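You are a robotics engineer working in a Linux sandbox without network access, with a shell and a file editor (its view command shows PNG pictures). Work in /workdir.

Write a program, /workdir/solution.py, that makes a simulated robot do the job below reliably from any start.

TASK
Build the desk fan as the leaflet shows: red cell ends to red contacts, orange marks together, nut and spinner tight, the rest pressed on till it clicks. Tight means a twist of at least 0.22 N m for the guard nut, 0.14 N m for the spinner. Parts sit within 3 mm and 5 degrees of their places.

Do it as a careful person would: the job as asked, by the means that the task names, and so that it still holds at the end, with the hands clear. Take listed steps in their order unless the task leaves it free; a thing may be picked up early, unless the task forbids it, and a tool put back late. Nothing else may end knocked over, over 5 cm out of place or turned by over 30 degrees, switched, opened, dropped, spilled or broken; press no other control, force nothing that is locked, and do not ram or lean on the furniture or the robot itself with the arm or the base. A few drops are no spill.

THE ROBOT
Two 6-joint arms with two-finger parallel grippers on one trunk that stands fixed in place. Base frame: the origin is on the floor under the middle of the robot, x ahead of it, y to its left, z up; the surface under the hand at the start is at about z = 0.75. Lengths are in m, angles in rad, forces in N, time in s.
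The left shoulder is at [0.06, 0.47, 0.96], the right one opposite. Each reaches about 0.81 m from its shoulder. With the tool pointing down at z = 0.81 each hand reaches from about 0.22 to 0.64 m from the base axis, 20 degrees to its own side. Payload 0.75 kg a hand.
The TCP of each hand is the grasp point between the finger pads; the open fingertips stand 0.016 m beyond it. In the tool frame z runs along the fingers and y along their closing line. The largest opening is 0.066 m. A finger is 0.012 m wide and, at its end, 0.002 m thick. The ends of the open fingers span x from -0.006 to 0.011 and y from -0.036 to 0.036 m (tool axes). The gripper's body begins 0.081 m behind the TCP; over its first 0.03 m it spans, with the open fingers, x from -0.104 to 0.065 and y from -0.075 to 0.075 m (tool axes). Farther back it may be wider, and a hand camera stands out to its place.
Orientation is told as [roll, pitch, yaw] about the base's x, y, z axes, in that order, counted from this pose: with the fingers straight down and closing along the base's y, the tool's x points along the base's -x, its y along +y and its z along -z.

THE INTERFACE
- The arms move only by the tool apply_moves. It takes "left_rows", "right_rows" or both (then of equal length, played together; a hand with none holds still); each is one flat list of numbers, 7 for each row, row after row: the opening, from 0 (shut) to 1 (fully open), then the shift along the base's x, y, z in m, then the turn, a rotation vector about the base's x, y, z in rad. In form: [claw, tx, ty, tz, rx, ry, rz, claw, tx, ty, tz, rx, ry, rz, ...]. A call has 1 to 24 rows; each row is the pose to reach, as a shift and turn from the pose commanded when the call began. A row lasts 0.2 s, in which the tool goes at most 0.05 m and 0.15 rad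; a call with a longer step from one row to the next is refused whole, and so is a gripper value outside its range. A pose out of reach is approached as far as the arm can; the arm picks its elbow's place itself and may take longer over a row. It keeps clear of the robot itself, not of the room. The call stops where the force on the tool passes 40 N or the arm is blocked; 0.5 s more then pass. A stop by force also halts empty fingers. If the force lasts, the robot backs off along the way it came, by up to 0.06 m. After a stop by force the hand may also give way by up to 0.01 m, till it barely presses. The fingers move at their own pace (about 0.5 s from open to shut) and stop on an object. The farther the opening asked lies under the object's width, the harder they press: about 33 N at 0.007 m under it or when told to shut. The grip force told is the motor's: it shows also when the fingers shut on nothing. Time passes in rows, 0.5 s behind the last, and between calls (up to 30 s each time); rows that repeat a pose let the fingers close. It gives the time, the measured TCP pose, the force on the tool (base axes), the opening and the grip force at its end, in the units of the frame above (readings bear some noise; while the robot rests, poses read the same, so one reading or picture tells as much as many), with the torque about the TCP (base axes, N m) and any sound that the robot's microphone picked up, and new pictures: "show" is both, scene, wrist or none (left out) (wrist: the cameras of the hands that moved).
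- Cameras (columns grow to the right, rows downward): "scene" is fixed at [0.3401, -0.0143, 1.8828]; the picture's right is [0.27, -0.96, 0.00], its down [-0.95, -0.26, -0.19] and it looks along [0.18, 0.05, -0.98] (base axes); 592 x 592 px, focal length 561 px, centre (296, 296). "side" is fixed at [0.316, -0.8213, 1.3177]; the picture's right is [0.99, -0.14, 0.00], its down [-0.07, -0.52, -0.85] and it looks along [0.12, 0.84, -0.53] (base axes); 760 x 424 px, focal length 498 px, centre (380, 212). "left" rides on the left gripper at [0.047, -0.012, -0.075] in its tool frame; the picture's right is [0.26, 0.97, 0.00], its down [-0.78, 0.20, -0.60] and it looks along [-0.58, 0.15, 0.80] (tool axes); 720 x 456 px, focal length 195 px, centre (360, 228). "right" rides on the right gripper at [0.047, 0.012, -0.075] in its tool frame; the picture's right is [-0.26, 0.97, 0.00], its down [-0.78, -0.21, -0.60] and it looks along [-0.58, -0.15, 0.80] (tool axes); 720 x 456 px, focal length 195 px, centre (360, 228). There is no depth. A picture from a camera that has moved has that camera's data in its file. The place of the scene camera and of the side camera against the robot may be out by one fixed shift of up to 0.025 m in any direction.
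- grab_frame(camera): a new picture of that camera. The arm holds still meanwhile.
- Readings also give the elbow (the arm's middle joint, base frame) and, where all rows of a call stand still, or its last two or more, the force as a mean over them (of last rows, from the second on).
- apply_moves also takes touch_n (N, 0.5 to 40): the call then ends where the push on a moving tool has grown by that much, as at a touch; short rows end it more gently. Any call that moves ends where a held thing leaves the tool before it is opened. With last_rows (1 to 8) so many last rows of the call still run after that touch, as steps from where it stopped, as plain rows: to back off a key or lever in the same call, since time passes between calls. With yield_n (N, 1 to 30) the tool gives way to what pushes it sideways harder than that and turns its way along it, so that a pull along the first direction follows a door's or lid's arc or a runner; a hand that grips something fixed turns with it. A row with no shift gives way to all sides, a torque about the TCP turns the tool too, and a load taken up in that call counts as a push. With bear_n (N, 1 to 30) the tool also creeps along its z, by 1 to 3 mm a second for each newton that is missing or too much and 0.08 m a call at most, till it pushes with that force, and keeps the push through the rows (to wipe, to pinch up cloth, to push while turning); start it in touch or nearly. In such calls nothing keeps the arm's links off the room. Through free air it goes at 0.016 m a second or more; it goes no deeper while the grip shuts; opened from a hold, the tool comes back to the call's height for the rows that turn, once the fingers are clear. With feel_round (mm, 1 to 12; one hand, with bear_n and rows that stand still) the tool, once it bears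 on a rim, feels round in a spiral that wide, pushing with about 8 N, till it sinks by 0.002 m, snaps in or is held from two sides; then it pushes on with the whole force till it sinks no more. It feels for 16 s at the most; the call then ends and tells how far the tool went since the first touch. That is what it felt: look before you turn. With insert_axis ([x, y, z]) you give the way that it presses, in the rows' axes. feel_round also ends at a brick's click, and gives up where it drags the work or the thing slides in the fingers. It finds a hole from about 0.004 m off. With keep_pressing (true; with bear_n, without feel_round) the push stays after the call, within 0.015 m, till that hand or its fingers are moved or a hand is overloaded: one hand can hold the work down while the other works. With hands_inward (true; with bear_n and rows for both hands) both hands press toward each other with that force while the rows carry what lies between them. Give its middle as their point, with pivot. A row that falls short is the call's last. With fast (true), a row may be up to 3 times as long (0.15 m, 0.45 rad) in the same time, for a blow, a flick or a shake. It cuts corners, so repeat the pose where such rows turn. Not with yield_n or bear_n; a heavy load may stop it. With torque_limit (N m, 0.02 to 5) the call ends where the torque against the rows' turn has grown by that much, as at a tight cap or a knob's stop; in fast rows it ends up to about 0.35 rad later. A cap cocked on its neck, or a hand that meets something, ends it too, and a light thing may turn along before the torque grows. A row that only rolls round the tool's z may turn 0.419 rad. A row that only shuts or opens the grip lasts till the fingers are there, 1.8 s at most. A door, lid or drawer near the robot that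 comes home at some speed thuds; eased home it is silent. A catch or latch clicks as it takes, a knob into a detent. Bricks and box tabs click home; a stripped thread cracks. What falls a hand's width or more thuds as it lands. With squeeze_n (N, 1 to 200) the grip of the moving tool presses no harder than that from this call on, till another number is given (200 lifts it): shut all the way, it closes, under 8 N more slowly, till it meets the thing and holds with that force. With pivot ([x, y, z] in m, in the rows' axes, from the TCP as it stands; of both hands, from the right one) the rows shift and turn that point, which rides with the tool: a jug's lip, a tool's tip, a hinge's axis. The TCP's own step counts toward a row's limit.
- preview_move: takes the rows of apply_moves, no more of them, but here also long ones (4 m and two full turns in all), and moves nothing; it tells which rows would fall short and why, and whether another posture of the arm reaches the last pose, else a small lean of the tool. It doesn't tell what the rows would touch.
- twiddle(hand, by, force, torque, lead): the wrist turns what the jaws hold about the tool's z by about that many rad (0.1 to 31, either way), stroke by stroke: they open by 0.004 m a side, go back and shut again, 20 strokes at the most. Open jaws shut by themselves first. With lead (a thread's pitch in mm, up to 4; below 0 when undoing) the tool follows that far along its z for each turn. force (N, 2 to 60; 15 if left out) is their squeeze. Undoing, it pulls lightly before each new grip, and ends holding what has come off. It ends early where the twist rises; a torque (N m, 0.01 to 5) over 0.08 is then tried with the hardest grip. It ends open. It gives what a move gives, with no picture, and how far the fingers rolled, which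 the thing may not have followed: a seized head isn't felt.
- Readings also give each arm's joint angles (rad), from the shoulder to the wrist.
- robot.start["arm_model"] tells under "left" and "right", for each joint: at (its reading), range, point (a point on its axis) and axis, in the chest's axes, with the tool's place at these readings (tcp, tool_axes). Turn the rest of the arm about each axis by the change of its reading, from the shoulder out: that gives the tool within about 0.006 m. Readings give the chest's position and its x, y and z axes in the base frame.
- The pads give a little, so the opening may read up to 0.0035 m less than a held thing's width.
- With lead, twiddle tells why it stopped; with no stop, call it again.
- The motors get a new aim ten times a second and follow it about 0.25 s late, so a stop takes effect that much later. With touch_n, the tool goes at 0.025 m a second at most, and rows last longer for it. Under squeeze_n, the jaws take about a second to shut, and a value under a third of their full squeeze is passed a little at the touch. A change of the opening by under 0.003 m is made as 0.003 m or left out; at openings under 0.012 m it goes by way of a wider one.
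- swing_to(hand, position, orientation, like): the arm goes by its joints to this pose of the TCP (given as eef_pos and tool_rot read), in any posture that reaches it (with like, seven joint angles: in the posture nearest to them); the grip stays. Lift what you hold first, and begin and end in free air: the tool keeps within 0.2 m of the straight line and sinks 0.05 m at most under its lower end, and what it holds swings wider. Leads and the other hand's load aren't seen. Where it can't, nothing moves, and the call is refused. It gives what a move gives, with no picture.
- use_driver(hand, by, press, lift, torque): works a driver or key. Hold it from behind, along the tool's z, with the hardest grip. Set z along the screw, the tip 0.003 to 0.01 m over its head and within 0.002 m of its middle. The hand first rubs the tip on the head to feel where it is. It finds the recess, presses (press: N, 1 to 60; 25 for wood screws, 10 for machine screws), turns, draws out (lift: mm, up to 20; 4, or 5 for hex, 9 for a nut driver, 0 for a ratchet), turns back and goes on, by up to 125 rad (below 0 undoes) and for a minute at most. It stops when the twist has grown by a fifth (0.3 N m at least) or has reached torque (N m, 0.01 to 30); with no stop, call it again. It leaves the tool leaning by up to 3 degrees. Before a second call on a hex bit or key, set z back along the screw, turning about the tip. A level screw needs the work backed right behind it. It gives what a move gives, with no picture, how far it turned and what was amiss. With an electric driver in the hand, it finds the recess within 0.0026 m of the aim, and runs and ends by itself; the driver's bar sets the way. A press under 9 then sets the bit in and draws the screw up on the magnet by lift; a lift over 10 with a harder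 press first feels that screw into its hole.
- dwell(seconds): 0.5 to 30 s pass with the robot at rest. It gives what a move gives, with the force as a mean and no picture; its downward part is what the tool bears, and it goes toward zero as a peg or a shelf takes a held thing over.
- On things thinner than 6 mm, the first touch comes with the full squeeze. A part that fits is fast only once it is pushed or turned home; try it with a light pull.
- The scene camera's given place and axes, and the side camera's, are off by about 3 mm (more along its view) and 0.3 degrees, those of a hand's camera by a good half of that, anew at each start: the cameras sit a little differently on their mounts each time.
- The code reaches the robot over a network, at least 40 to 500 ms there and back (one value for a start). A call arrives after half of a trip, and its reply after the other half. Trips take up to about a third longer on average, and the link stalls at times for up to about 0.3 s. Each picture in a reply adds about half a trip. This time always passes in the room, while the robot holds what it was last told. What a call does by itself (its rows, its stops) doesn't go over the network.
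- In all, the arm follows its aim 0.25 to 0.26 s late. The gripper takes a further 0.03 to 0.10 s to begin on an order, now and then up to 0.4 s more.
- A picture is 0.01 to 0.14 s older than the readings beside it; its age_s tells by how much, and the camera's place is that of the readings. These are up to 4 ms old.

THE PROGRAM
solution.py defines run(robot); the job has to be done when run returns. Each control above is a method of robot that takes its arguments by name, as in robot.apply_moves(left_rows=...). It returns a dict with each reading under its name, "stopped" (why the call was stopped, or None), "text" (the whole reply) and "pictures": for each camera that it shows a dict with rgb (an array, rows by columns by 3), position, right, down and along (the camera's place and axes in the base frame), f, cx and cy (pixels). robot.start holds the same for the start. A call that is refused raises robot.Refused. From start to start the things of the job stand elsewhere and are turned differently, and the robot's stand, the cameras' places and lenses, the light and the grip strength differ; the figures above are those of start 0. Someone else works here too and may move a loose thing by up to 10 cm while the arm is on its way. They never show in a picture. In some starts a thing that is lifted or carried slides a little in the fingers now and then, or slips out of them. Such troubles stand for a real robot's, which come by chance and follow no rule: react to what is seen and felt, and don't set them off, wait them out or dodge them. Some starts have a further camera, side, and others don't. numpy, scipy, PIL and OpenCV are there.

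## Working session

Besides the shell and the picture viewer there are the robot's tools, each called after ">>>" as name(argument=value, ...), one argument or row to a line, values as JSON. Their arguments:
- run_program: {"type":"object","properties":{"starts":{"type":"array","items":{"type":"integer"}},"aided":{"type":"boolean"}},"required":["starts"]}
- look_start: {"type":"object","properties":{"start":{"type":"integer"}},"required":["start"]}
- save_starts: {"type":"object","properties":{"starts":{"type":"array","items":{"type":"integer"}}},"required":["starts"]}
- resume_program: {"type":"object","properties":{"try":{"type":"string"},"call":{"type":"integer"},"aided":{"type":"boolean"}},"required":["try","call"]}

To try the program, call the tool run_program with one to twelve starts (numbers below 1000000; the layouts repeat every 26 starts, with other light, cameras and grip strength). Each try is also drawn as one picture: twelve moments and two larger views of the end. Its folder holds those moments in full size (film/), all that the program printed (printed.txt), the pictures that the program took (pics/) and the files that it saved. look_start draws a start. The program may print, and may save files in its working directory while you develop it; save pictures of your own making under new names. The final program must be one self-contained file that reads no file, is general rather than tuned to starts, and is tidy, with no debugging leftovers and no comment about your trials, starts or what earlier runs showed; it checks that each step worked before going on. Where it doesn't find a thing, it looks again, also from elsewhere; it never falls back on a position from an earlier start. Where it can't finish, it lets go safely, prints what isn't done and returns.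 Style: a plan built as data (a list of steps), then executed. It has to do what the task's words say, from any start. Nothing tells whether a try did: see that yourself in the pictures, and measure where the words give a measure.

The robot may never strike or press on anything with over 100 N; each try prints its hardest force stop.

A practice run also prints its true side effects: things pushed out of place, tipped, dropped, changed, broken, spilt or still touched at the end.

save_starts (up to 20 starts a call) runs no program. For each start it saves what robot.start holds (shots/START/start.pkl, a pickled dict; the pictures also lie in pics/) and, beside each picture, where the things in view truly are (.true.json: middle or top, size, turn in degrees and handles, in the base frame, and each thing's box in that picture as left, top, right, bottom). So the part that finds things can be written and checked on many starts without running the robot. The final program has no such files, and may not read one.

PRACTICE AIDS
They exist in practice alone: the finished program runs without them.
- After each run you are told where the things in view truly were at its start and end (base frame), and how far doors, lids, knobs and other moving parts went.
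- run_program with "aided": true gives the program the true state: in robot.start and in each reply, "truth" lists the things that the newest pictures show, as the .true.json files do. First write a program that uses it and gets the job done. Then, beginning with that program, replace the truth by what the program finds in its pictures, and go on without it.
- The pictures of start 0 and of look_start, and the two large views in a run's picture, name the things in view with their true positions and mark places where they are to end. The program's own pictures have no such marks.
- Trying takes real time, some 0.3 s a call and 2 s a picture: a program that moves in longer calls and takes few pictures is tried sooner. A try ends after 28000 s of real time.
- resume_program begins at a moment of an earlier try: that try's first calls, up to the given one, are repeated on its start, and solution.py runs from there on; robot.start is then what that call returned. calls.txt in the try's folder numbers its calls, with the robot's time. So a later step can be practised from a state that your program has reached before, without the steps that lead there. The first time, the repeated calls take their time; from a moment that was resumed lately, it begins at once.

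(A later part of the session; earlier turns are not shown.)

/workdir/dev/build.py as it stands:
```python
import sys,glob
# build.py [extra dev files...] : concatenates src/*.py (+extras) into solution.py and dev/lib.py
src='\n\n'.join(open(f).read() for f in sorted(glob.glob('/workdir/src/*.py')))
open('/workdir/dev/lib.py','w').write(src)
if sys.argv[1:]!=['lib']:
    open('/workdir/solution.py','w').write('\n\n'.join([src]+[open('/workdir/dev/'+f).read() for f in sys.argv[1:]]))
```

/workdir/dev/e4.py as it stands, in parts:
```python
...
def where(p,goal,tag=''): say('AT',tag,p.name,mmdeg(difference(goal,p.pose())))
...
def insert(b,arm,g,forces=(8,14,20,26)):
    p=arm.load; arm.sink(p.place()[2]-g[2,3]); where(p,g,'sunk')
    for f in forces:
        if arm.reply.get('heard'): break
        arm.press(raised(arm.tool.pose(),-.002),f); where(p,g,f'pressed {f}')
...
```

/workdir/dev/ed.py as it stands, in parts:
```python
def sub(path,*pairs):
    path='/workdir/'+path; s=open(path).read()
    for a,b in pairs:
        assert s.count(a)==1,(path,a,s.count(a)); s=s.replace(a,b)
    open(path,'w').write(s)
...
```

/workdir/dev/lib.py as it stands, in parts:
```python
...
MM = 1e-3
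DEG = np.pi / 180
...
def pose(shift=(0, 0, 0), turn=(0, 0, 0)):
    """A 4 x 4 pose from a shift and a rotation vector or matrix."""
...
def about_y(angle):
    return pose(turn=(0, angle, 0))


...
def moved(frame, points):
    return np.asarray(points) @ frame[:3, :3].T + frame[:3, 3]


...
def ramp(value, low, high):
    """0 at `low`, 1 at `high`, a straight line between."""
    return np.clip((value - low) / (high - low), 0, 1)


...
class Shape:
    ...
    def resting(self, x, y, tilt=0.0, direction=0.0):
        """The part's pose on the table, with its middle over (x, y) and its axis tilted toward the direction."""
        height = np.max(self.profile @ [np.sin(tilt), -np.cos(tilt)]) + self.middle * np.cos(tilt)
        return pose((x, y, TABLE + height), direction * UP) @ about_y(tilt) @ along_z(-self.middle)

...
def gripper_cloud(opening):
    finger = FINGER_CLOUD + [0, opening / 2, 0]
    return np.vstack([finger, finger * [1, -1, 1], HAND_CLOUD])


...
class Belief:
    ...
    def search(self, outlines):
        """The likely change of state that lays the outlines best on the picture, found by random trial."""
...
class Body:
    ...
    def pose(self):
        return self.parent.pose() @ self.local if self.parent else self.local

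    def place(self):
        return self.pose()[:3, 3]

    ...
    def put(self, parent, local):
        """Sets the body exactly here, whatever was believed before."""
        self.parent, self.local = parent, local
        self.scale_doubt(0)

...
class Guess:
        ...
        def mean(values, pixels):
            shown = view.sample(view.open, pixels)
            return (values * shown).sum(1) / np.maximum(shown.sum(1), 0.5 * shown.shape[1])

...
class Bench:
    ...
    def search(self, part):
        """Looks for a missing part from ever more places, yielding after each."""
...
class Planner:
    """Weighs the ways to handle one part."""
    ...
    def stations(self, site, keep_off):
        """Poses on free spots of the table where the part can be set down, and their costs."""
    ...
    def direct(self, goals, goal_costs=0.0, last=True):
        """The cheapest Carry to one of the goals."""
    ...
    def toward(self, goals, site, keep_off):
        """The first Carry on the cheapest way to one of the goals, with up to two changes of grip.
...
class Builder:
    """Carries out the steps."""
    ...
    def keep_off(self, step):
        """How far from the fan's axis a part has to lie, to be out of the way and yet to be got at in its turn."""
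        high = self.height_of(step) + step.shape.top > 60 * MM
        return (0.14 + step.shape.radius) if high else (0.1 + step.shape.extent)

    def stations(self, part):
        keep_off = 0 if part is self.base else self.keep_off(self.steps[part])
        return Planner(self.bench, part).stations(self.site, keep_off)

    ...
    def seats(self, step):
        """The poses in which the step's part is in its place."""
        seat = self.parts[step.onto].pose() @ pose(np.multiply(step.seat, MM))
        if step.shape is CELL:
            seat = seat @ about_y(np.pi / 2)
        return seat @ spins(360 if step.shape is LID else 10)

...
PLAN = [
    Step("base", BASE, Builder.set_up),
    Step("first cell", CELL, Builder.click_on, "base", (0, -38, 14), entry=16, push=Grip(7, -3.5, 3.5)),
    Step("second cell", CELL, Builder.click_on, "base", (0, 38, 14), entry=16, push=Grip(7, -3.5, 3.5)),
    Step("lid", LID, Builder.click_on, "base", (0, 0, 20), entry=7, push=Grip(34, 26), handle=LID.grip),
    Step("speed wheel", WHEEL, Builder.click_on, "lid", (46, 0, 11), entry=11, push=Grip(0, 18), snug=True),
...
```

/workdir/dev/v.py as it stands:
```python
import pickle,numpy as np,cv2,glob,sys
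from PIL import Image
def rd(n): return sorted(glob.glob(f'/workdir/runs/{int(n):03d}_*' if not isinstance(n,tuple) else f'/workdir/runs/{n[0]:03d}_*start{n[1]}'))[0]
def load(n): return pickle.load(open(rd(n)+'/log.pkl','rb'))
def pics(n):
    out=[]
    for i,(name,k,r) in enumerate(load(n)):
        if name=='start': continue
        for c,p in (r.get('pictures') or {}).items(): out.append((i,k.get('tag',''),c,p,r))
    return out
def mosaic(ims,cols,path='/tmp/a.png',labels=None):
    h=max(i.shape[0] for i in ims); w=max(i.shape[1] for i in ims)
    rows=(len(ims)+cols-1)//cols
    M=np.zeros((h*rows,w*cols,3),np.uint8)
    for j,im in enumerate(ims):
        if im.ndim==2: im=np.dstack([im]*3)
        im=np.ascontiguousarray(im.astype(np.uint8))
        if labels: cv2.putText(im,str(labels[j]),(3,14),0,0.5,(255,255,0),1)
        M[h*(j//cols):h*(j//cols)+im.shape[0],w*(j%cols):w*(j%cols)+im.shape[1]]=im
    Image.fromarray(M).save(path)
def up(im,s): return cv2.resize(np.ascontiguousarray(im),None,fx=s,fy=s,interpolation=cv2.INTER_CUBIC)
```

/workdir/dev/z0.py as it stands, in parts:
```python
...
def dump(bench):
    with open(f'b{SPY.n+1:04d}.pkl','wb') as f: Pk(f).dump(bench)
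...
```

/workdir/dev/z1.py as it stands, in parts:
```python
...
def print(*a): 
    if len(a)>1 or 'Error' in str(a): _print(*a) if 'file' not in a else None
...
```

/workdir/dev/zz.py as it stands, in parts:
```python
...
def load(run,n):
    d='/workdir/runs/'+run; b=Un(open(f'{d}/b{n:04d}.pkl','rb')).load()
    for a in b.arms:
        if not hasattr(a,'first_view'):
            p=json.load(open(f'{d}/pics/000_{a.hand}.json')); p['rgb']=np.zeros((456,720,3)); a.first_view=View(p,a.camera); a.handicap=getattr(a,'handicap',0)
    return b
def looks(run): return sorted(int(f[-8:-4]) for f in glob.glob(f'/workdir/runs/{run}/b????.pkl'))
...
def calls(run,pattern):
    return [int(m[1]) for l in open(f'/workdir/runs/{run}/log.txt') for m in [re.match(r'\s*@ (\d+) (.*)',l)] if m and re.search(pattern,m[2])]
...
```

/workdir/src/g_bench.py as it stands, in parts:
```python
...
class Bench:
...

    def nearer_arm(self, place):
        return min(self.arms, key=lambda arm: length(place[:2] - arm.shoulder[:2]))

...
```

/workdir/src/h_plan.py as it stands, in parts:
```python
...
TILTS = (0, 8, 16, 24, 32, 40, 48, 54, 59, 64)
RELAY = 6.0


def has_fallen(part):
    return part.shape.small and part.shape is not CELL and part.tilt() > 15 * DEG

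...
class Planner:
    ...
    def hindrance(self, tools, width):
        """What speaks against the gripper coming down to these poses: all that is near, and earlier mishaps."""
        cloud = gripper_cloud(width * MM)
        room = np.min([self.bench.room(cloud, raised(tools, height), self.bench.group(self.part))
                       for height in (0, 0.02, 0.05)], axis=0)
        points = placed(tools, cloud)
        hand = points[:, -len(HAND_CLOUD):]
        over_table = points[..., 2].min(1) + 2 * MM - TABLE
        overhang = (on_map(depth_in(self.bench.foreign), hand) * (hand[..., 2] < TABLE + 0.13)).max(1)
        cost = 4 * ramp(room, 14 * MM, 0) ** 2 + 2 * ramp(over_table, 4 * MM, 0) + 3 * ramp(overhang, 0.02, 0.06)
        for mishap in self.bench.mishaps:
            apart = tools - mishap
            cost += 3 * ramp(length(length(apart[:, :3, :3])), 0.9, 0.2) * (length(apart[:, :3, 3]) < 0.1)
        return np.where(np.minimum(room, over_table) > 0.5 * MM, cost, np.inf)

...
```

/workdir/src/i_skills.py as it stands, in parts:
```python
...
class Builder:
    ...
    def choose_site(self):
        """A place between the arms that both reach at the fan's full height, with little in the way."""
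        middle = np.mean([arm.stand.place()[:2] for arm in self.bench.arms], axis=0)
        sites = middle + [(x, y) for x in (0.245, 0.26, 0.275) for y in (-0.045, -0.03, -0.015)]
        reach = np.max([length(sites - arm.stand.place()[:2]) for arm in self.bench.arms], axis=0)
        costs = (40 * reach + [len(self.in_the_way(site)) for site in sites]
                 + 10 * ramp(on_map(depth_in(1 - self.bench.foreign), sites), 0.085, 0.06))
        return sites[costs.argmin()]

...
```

View /tmp/a.png

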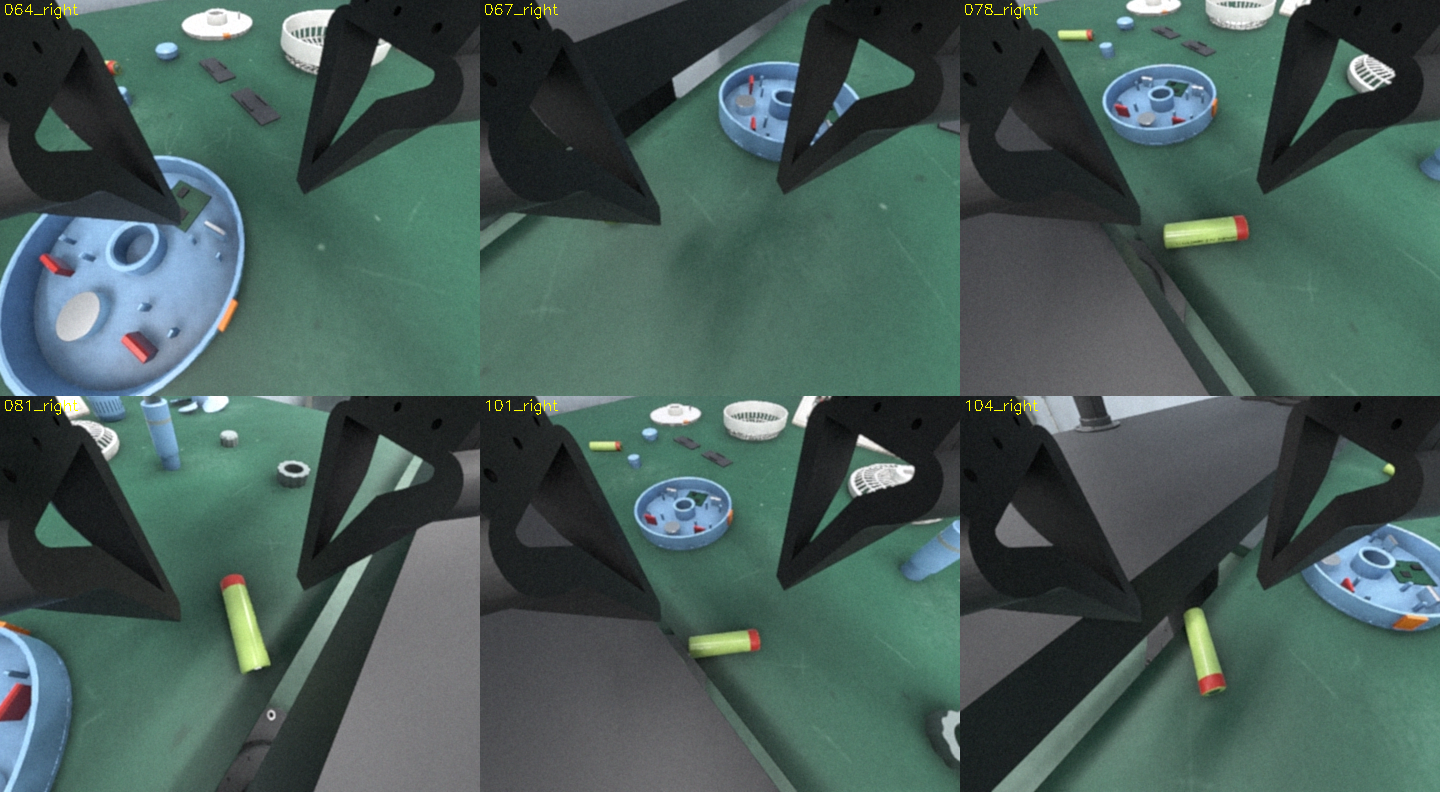

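```bash
cd /workdir && cat runs/059_start228/pics/081_right.json | tr -d '\n ' | cut -c1-400; echo; cat runs/059_start228/pics/104_right.json | tr -d '\n ' | cut -c1-400; echo; grep -h REFUSED runs/05*/log.txt | cut -c1-250 | sed 's/@ [0-9]*//' | sort | uniq -c | sort -rn | head -5
cat > solution.py <<'E'
import numpy as np, re, pickle
from scipy.spatial.transform import Rotation as R
def run(robot):
    s=robot.start; p0=np.array(s['right_eef_pos']); R0=R.from_euler('xyz',s['right_tool_rot'])
    out=[]
    for z in (0.775,0.83):
      for yaw in (0,45,90,135,180):
        r=(R.from_euler('z',yaw,degrees=True)*R0.inv()).as_rotvec()
        if yaw==180 and r[2]<0: r=r*(1-2*np.pi/np.linalg.norm(r))
        xs=np.arange(0.37,0.135,-0.01)
        rows=[[0.5,*(np.array([x,-0.2,z])-p0),*r] for x in xs]
        t=robot.preview_move(right_rows=np.ravel(rows).tolist())['text']
        print(z,yaw,t[:330])
E
```

```text
{"position":[0.2013,-0.1412,0.8943],"right":[0.8317,0.555,-0.0112],"down":[0.4711,-0.695,0.5432],"along":[0.2936,-0.457,-0.8396],"f":195.3,"cx":360.0,"cy":228.0,"age_s":0.078}

{"position":[0.251,-0.2408,0.9203],"right":[-0.8293,-0.5569,0.0462],"down":[-0.3473,0.5785,0.7381],"along":[-0.4378,0.5961,-0.6731],"f":195.3,"cx":360.0,"cy":228.0,"age_s":0.072}

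      3    REFUSED swing_to it found no way there; nothing moved
```

>>> run_program(
  starts=[228],
  aided=true,
)

```text
start 228: the program ran to its end; ended at 1 s after 10 calls; force stops 0; side effects: none; picture: runs/060_start228/film.png
truly, at the start (base frame, m): desk fan base middle [0.506, -0.053, 0.763], turned -90.0 degrees; deep guard middle [0.627, 0.132, 0.772], turned -99.0 degrees; propeller middle [0.612, -0.506, 0.761], turned -50.0 degrees; battery cell middle [0.318, -0.159, 0.759], turned 138.0 degrees; battery cell middle [0.311, 0.285, 0.759], turned 138.0 degrees; base lid middle [0.543, 0.35, 0.763], turned -12.0 degrees; speed wheel middle [0.325, 0.183, 0.759], turned -160.0 degrees; column middle [0.445, -0.29, 0.793], turned -130.0 degrees; motor pod middle [0.685, -0.337, 0.8], turned -101.0 degrees; guard nut middle [0.296, -0.366, 0.758], turned -145.0 degrees; spinner middle [0.43, -0.396, 0.758], turned -125.0 degrees; domed guard middle [0.598, -0.215, 0.771], turned -90.0 degrees; hub cap middle [0.415, 0.274, 0.759], turned 156.0 degrees; cell rest middle [0.463, 0.09, 0.754], turned -90.0 degrees; cell rest middle [0.463, 0.195, 0.754], turned -90.0 degrees
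truly, at the end (base frame, m): desk fan base middle [0.506, -0.053, 0.763], turned -90.0 degrees; deep guard middle [0.627, 0.132, 0.772], turned -99.0 degrees; propeller middle [0.612, -0.506, 0.761], turned -50.0 degrees; battery cell middle [0.318, -0.159, 0.759], turned 138.0 degrees; battery cell middle [0.311, 0.285, 0.759], turned 138.0 degrees; base lid middle [0.543, 0.35, 0.763], turned -12.0 degrees; speed wheel middle [0.325, 0.183, 0.759], turned -160.0 degrees; column middle [0.445, -0.29, 0.793], turned -130.0 degrees; motor pod middle [0.685, -0.337, 0.8], turned -101.0 degrees; guard nut middle [0.296, -0.366, 0.758], turned -145.0 degrees; spinner middle [0.43, -0.396, 0.758], turned -125.0 degrees; domed guard middle [0.598, -0.215, 0.771], turned -90.0 degrees; hub cap middle [0.415, 0.274, 0.759], turned 156.0 degrees; cell rest middle [0.463, 0.09, 0.754], turned -90.0 degrees; cell rest middle [0.463, 0.195, 0.754], turned -90.0 degrees
0.775 0 right hand would fall short: row 18, 19, 20, 21, 22, 23, 24 (row 18: the arm would meet the robot's body; short by 0.006 m and 0.0 rad; no clear posture reaches the last pose from here)
0.775 45 right hand would fall short: row 15, 16, 17, 18, 19, 20, 21, 22, 23, 24 (row 15: the arm would meet the robot's body; short by 0.009 m and 0.0 rad; no clear posture reaches the last pose from here)
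0.775 90 right hand would fall short: row 15, 16, 17, 18, 19, 20, 21, 22, 23, 24 (row 15: the arm would meet the robot's body; short by 0.006 m and 0.0 rad; no clear posture reaches the last pose from here)
0.775 135 right hand would fall short: row 15, 16, 17, 18, 19, 20, 21, 22, 23, 24 (row 15: the arm would meet the robot's body; short by 0.006 m and 0.0 rad; no clear posture reaches the last pose from here)
0.775 180 right hand would fall short: row 18, 19, 20, 21, 22, 23, 24 (row 18: the arm would meet the robot's body; short by 0.004 m and 0.0 rad; no clear posture reaches the last pose from here)
0.83 0 right hand would fall short: row 20, 21, 22, 23, 24 (row 20: the arm would meet the robot's body; short by 0.009 m and 0.0 rad; no clear posture reaches the last pose from here)
0.83 45 right hand would fall short: row 17, 18, 19, 20, 21, 22, 23, 24 (row 17: the arm would meet the robot's body; short by 0.004 m and 0.0 rad; no clear posture reaches the last pose from here)
0.83 90 right hand would fall short: row 17, 18, 19, 20, 21, 22, 23, 24 (row 17: the arm would meet the robot's body; short by 0.008 m and 0.0 rad; no clear posture reaches the last pose from here)
0.83 135 right hand would fall short: row 18, 19, 20, 21, 22, 23, 24 (row 18: the arm would meet the robot's body; short by 0.01 m and 0.0 rad; no clear posture reaches the last pose from here)
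0.83 180 right hand would fall short: row 20, 21, 22, 23, 24 (row 20: the arm would meet the robot's body; short by 0.004 m and 0.0 rad; no clear posture reaches the last pose from here)
```

```bash
cd /workdir && cat > solution.py <<'E'
import numpy as np, re, pickle
from scipy.spatial.transform import Rotation as R
def run(robot):
    s=robot.start; p0=np.array(s['right_eef_pos']); R0=R.from_euler('xyz',s['right_tool_rot'])
    out=[]; g=np.random.default_rng(0)
    cases=[(z,yaw,0,0,-.2,.5) for z in np.arange(.765,1.03,.02) for yaw in (0,90)]
    cases+=[(.775,90,0,0,y,.5) for y in (-.75,-.7,-.3,-.1,0,.05)]
    cases+=[(g.uniform(.765,.84),g.uniform(-60,175),g.uniform(-40,40)*(g.random()<.6),0,g.uniform(-.28,-.05),g.choice([.5,1])) for _ in range(160)]
    for z,yaw,tilt,lean,y,op in cases:
        Q=R.from_euler('ZY',[yaw,tilt],degrees=True)
        r=(Q*R0.inv()).as_rotvec()
        xs=np.arange(0.35,0.115,-0.01)[:24]
        rows=[[op,*(np.array([x,y,z])-p0),*r] for x in xs]
        t=robot.preview_move(right_rows=np.ravel(rows).tolist())['text']
        m=re.search(r"\(row (\d+): ([^;]*); short by ([\d.]+) m",t)
        out.append((z,yaw,tilt,y,op,m and xs[int(m[1])-1]+float(m[3]),m and m[2],m and int(m[1])))
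    pickle.dump(out,open('out.pkl','wb'))
    print(s['chest position'],[(round(o[0],3),o[1],o[3],o[5] and round(o[5],3),o[6] and o[6][-4:]) for o in out[:34]].__repr__().replace('np.float64','').replace(' ','').replace('((','(').replace('),(',' '))
E
```

```text
(no output)
```

>>> run_program(
  starts=[228],
  aided=true,
)

```text
start 228: the program ran to its end; ended at 18 s after 194 calls; force stops 0; side effects: none; picture: runs/061_start228/film.png
truly, at the start (base frame, m): desk fan base middle [0.506, -0.053, 0.763], turned -90.0 degrees; deep guard middle [0.627, 0.132, 0.772], turned -99.0 degrees; propeller middle [0.612, -0.506, 0.761], turned -50.0 degrees; battery cell middle [0.318, -0.159, 0.759], turned 138.0 degrees; battery cell middle [0.311, 0.285, 0.759], turned 138.0 degrees; base lid middle [0.543, 0.35, 0.763], turned -12.0 degrees; speed wheel middle [0.325, 0.183, 0.759], turned -160.0 degrees; column middle [0.445, -0.29, 0.793], turned -130.0 degrees; motor pod middle [0.685, -0.337, 0.8], turned -101.0 degrees; guard nut middle [0.296, -0.366, 0.758], turned -145.0 degrees; spinner middle [0.43, -0.396, 0.758], turned -125.0 degrees; domed guard middle [0.598, -0.215, 0.771], turned -90.0 degrees; hub cap middle [0.415, 0.274, 0.759], turned 156.0 degrees; cell rest middle [0.463, 0.09, 0.754], turned -90.0 degrees; cell rest middle [0.463, 0.195, 0.754], turned -90.0 degrees
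truly, at the end (base frame, m): desk fan base middle [0.506, -0.053, 0.763], turned -90.0 degrees; deep guard middle [0.627, 0.132, 0.772], turned -99.0 degrees; propeller middle [0.612, -0.506, 0.761], turned -50.0 degrees; battery cell middle [0.318, -0.159, 0.759], turned 138.0 degrees; battery cell middle [0.311, 0.285, 0.759], turned 138.0 degrees; base lid middle [0.543, 0.35, 0.763], turned -12.0 degrees; speed wheel middle [0.325, 0.183, 0.759], turned -160.0 degrees; column middle [0.445, -0.29, 0.793], turned -130.0 degrees; motor pod middle [0.685, -0.337, 0.8], turned -101.0 degrees; guard nut middle [0.296, -0.366, 0.758], turned -145.0 degrees; spinner middle [0.43, -0.396, 0.758], turned -125.0 degrees; domed guard middle [0.598, -0.215, 0.771], turned -90.0 degrees; hub cap middle [0.415, 0.274, 0.759], turned 156.0 degrees; cell rest middle [0.463, 0.09, 0.754], turned -90.0 degrees; cell rest middle [0.463, 0.195, 0.754], turned -90.0 degrees
[-0.0, -0.0001, 0.96] [(0.765),0,-0.2,(0.206),'body' 0.765),90,-0.2,(0.238),'body' 0.785),0,-0.2,(0.204),'body' 0.785),90,-0.2,(0.235),'body' 0.805),0,-0.2,(0.194),'body' 0.805),90,-0.2,(0.229),'body' 0.825),0,-0.2,(0.19),'body' 0.825),90,-0.2,(0.22),'body' 0.845),0,-0.2,(0.185),'body' 0.845),90,-0.2,(0.144),'body' 0.865),0,-0.2,None,None 0.865),90,-0.2,None,None 0.885),0,-0.2,None,None 0.885),90,-0.2,None,None 0.905),0,-0.2,None,None 0.905),90,-0.2,None,None 0.925),0,-0.2,None,None 0.925),90,-0.2,None,None 0.945),0,-0.2,None,None 0.945),90,-0.2,None,None 0.965),0,-0.2,None,None 0.965),90,-0.2,None,None 0.985),0,-0.2,None,None 0.985),90,-0.2,None,None 1.005),0,-0.2,None,None 1.005),90,-0.2,None,None 1.025),0,-0.2,None,None 1.025),90,-0.2,None,None 0.775,90,-0.75,None,None 0.775,90,-0.7,None,None 0.775,90,-0.3,(0.236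),'body' 0.775,90,-0.1,(0.236),'body' 0.775,90,0,(0.236),'body' 0.775,90,0.05,(0.236),'body')]
```

```bash
cd /workdir && python dev/build.py && cat > dev/t40.py <<'E'
import sys,pickle; sys.path.insert(0,'/workdir')
from solution import *
out=pickle.load(open('/workdir/runs/061_start228/out.pkl','rb'))
import collections; print(collections.Counter(o[6] for o in out))
D=[o for o in out if o[6] and 'body' in o[6] and o[7]>1]
C=[moved(pose((0,o[3],o[0]),Rotation.from_euler('ZY',o[1:3],degrees=True).as_matrix())@about_y(np.pi),gripper_cloud(o[4]*.066)) for o in D]
X=np.array([o[5] for o in D])
for z0 in np.arange(.82,.875,.005):
    f=np.array([np.min(c[c[:,2]<z0,0],initial=.05) for c in C])+X
    print('%.3f'%z0,len(f),(np.percentile(f,[0,5,25,50,75,95,100])*1e3).round())
E
python dev/t40.py
```

```text
Counter({"the arm would meet the robot's body": 172, None: 20, 'joint 2, 5 at its end (1 is at the shoulder)': 2})
0.820 172 [ 86. 178. 181. 186. 194. 218. 265.]
0.825 172 [ 86. 175. 179. 183. 191. 196. 235.]
0.830 172 [ 82. 158. 177. 180. 188. 194. 196.]
0.835 172 [ 77. 152. 175. 178. 186. 191. 194.]
0.840 172 [ 77. 143. 172. 177. 183. 190. 193.]
0.845 172 [ 75. 139. 169. 175. 182. 188. 192.]
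0.850 172 [ 75. 124. 164. 172. 179. 187. 189.]
0.855 172 [ 74. 115. 158. 170. 177. 185. 189.]
0.860 172 [ 69. 106. 157. 167. 175. 182. 189.]
0.865 172 [ 69.  95. 152. 162. 173. 181. 189.]
0.870 172 [ 69.  90. 145. 158. 169. 179. 189.]
0.875 172 [ 66.  80. 140. 158. 167. 179. 185.]
```

```bash
cd /workdir && python - <<'E'
import sys; sys.path.insert(0,'dev')
from ed import *
sub('src/h_plan.py',("RELAY = 6.0\n","""RELAY = 6.0

# The upper front edge of the robot's body lies this far ahead of the shoulders and this far below them.
BODY_AHEAD, BODY_BELOW = 0.125, 0.125
"""),
("""        cost = 4 * ramp(room, 14 * MM, 0) ** 2 + 2 * ramp(over_table, 4 * MM, 0) + 3 * ramp(overhang, 0.02, 0.06)
""","""        ahead, _, above = np.moveaxis(points - self.bench.chest(), -1, 0)
        before_body = np.where(above < -BODY_BELOW, ahead - BODY_AHEAD, 1).min(1)
        cost = (4 * ramp(room, 14 * MM, 0) ** 2 + 2 * ramp(over_table, 4 * MM, 0) + 3 * ramp(overhang, 0.02, 0.06)
                + 20 * ramp(before_body, 24 * MM, -8 * MM) ** 2)
"""))
sub('src/g_bench.py',("""    def nearer_arm(self, place):""","""    def chest(self):
        return np.mean([arm.stand.place() for arm in self.arms], axis=0)

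    def nearer_arm(self, place):"""))
sub('src/i_skills.py',("""        middle = np.mean([arm.stand.place()[:2] for arm in self.bench.arms], axis=0)
        sites = middle + [(x, y)""","""        sites = self.bench.chest()[:2] + [(x, y)"""))
E
python dev/build.py z0.py && python dev/smoke.py; cat dev/zz.py; cat dev/z2.py
```

```text
ok
# helpers to look at saved benches
import sys,glob,json; sys.path[:0]=['/workdir','/workdir/dev']
import solution; from solution import *
from v import mosaic
from PIL import Image
def load(run,n):
    d='/workdir/runs/'+run; b=Un(open(f'{d}/b{n:04d}.pkl','rb')).load()
    for a in b.arms:
        if not hasattr(a,'first_view'):
            p=json.load(open(f'{d}/pics/000_{a.hand}.json')); p['rgb']=np.zeros((456,720,3)); a.first_view=View(p,a.camera); a.handicap=getattr(a,'handicap',0)
    return b
def looks(run): return sorted(int(f[-8:-4]) for f in glob.glob(f'/workdir/runs/{run}/b????.pkl'))
def picture(run,n):
    fs=sorted((f for f in glob.glob(f'/workdir/runs/{run}/pics/*.png') if '/000_' not in f),key=lambda f:int(f.split('/')[-1].split('_')[0])); L=[int(l.split()[0]) for l in open(f'/workdir/runs/{run}/log.txt') if ' grab_frame ' in l]
    f=fs[len(fs)-len(L)+L.index(n)]; p=json.load(open(f[:-3]+'json')); p['rgb']=np.array(Image.open(f).convert('RGB')); return f.split('_')[-1][:-4],p
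class Quiet:
    truth=None; n=0
    def say(s,*a): pass
solution.SPY=Quiet(); solution.dump=lambda b:None
class Replay:
    Refused=KeyError
    def __init__(s,cam,p): s.r={'pictures':{cam:p}}
    def grab_frame(s,camera): return s.r
def scene(run,n):
    "bench before look n, wired to that picture; returns bench, arm"
    b=load(run,n); cam,p=picture(run,n); b.robot=Replay(cam,p)
    for a in b.arms: a.robot=b.robot
    return b,{'left':b.arms[0],'right':b.arms[1]}.get(cam)
def calls(run,pattern):
    return [int(m[1]) for l in open(f'/workdir/runs/{run}/log.txt') for m in [re.match(r'\s*@ (\d+) (.*)',l)] if m and re.search(pattern,m[2])]
def crop(view,b,part,half=32,s=7,parts=None):
    c=np.round(view.project(part.middle())).astype(int); im=np.pad(view.image,((99,99),(99,99),(0,0)))[c[1]-half+99:c[1]+half+99,c[0]-half+99:c[0]+half+99]
    im=cv2.resize(np.clip(im,0,255).astype(np.uint8),None,fx=s,fy=s,interpolation=cv2.INTER_CUBIC)
    for o in b.outlines(view,[part] if parts is None else parts):
        if len(o.points)<3: continue
        u=o.project()[0]
        for q in (u[view.shows(u)]-c+half+.5)*s-.5: cv2.circle(im,tuple(np.round(q*8).astype(int)),10,(255,0,255),-1,cv2.LINE_AA,3)
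    return im
# ---- fault injection: open the fingers somewhere in a carry
_send=Arm.send; RNG=[]; DROPS=[]
def send(s,commands,**o):
    if not RNG: RNG.append(np.random.default_rng(int(abs(SPY.start['left_eef_pos'][0])*1e4+abs(SPY.start['left_force'][0])*10)))
    names=[f.name for f in traceback.extract_stack()]
    if s.load and s.opening==0 and not any(a.handicap for a in BUILDER[0].bench.arms) and not SPY.start.get('time_s') and 'follow' in names and 'let_go' not in names and len(commands)>=3 and s.load.name not in DROPS and len(DROPS)<3 and RNG[0].random()<0.005*len(commands):
        k=int(RNG[0].integers(1,len(commands))); DROPS.append(s.load.name); _send(s,commands[:k])
        tell('DROP',s.load.name,s.load.middle()*1e3)
        row=lambda c:[c,0,0,0,0,0,0]
        r=s.robot.apply_moves(**{s.hand+'_rows':row(min(1,(s.width+.009)/.066))*3+row(0)*2})
        return s.moved_by(r,s.command) and _send(s,commands[k:],**o)
    return _send(s,commands,**o)
Arm.send=send
```

```bash
cd /workdir/dev && cat > t41.py <<'E'
from zz import *
run='055_start202'; n=[k for k in looks(run) if k>calls(run,'== first cell')[0]][0]
b=load(run,n); B=Builder.__new__(Builder); B.bench=b; B.plan=PLAN; B.parts=b.parts; B.base=b.parts['base']; B.steps={b.parts[s.name]:s for s in PLAN}; B.site=B.base.place()[:2]
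print(b.chest()*1e3)
for name in ('first cell','speed wheel','guard nut'):
  p=b.parts[name]; step=B.steps[p]; old=p.pose()
  for x in (0.2,0.22,0.24):
    for d in ((0,60,90,150) if 'cell' in name else (0,)):
        p.put(None,p.shape.resting(x+b.chest()[0]-.06,-0.2,np.pi/2*('cell' in name),d*DEG)); P=Planner(b,p)
        c=P.toward(B.seats(step),B.site,B.keep_off(step)) if 'cell' in name else P.direct(*B.stations(p),last=False)
        T=p.pose()@c.hold; q=moved(T,gripper_cloud((p.grip.width+14)*MM))-b.chest()
        print(name[-4:],x,d,c.last,'%.1f'%c.cost,pol(c.arm,T),'%.0f'%((q[q[:,2]<-.125,0].min()-.125)*1e3),end=' | ')
    print()
  p.put(None,old)
E
python t41.py
```

```text
[ 67.4   5.8 962.1]
cell 0.2 0 True 9.9 31/-8/-14/60 7 | cell 0.2 60 True 17.0 31/0/-30/0 -4 | cell 0.2 90 True 14.7 31/-16/-26/-34 -2 | cell 0.2 150 True 13.2 31/-20/-24/-90 5 | 
cell 0.22 0 True 3.8 32/-4/-7/58 22 | cell 0.22 60 True 5.9 32/-2/-30/-4 16 | cell 0.22 90 True 4.8 32/-11/-17/-34 15 | cell 0.22 150 True 6.2 32/-21/-15/-93 20 | 
cell 0.24 0 True 3.0 33/0/0/55 32 | cell 0.24 60 True 4.1 33/-9/-9/-6 18 | cell 0.24 90 True 3.3 33/-6/-8/-36 20 | cell 0.24 150 True 5.4 33/-10/1/85 21 | 
heel 0.2 0 False 10.6 31/-12/-21/-121 8 | 
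heel 0.22 0 False 2.7 32/0/0/58 14 | 
heel 0.24 0 False 0.7 33/0/0/45 26 | 
 nut 0.2 0 False 10.7 31/-12/-21/-121 8 | 
 nut 0.22 0 False 2.8 32/0/0/58 14 | 
 nut 0.24 0 False 0.8 33/0/0/45 24 | 
```

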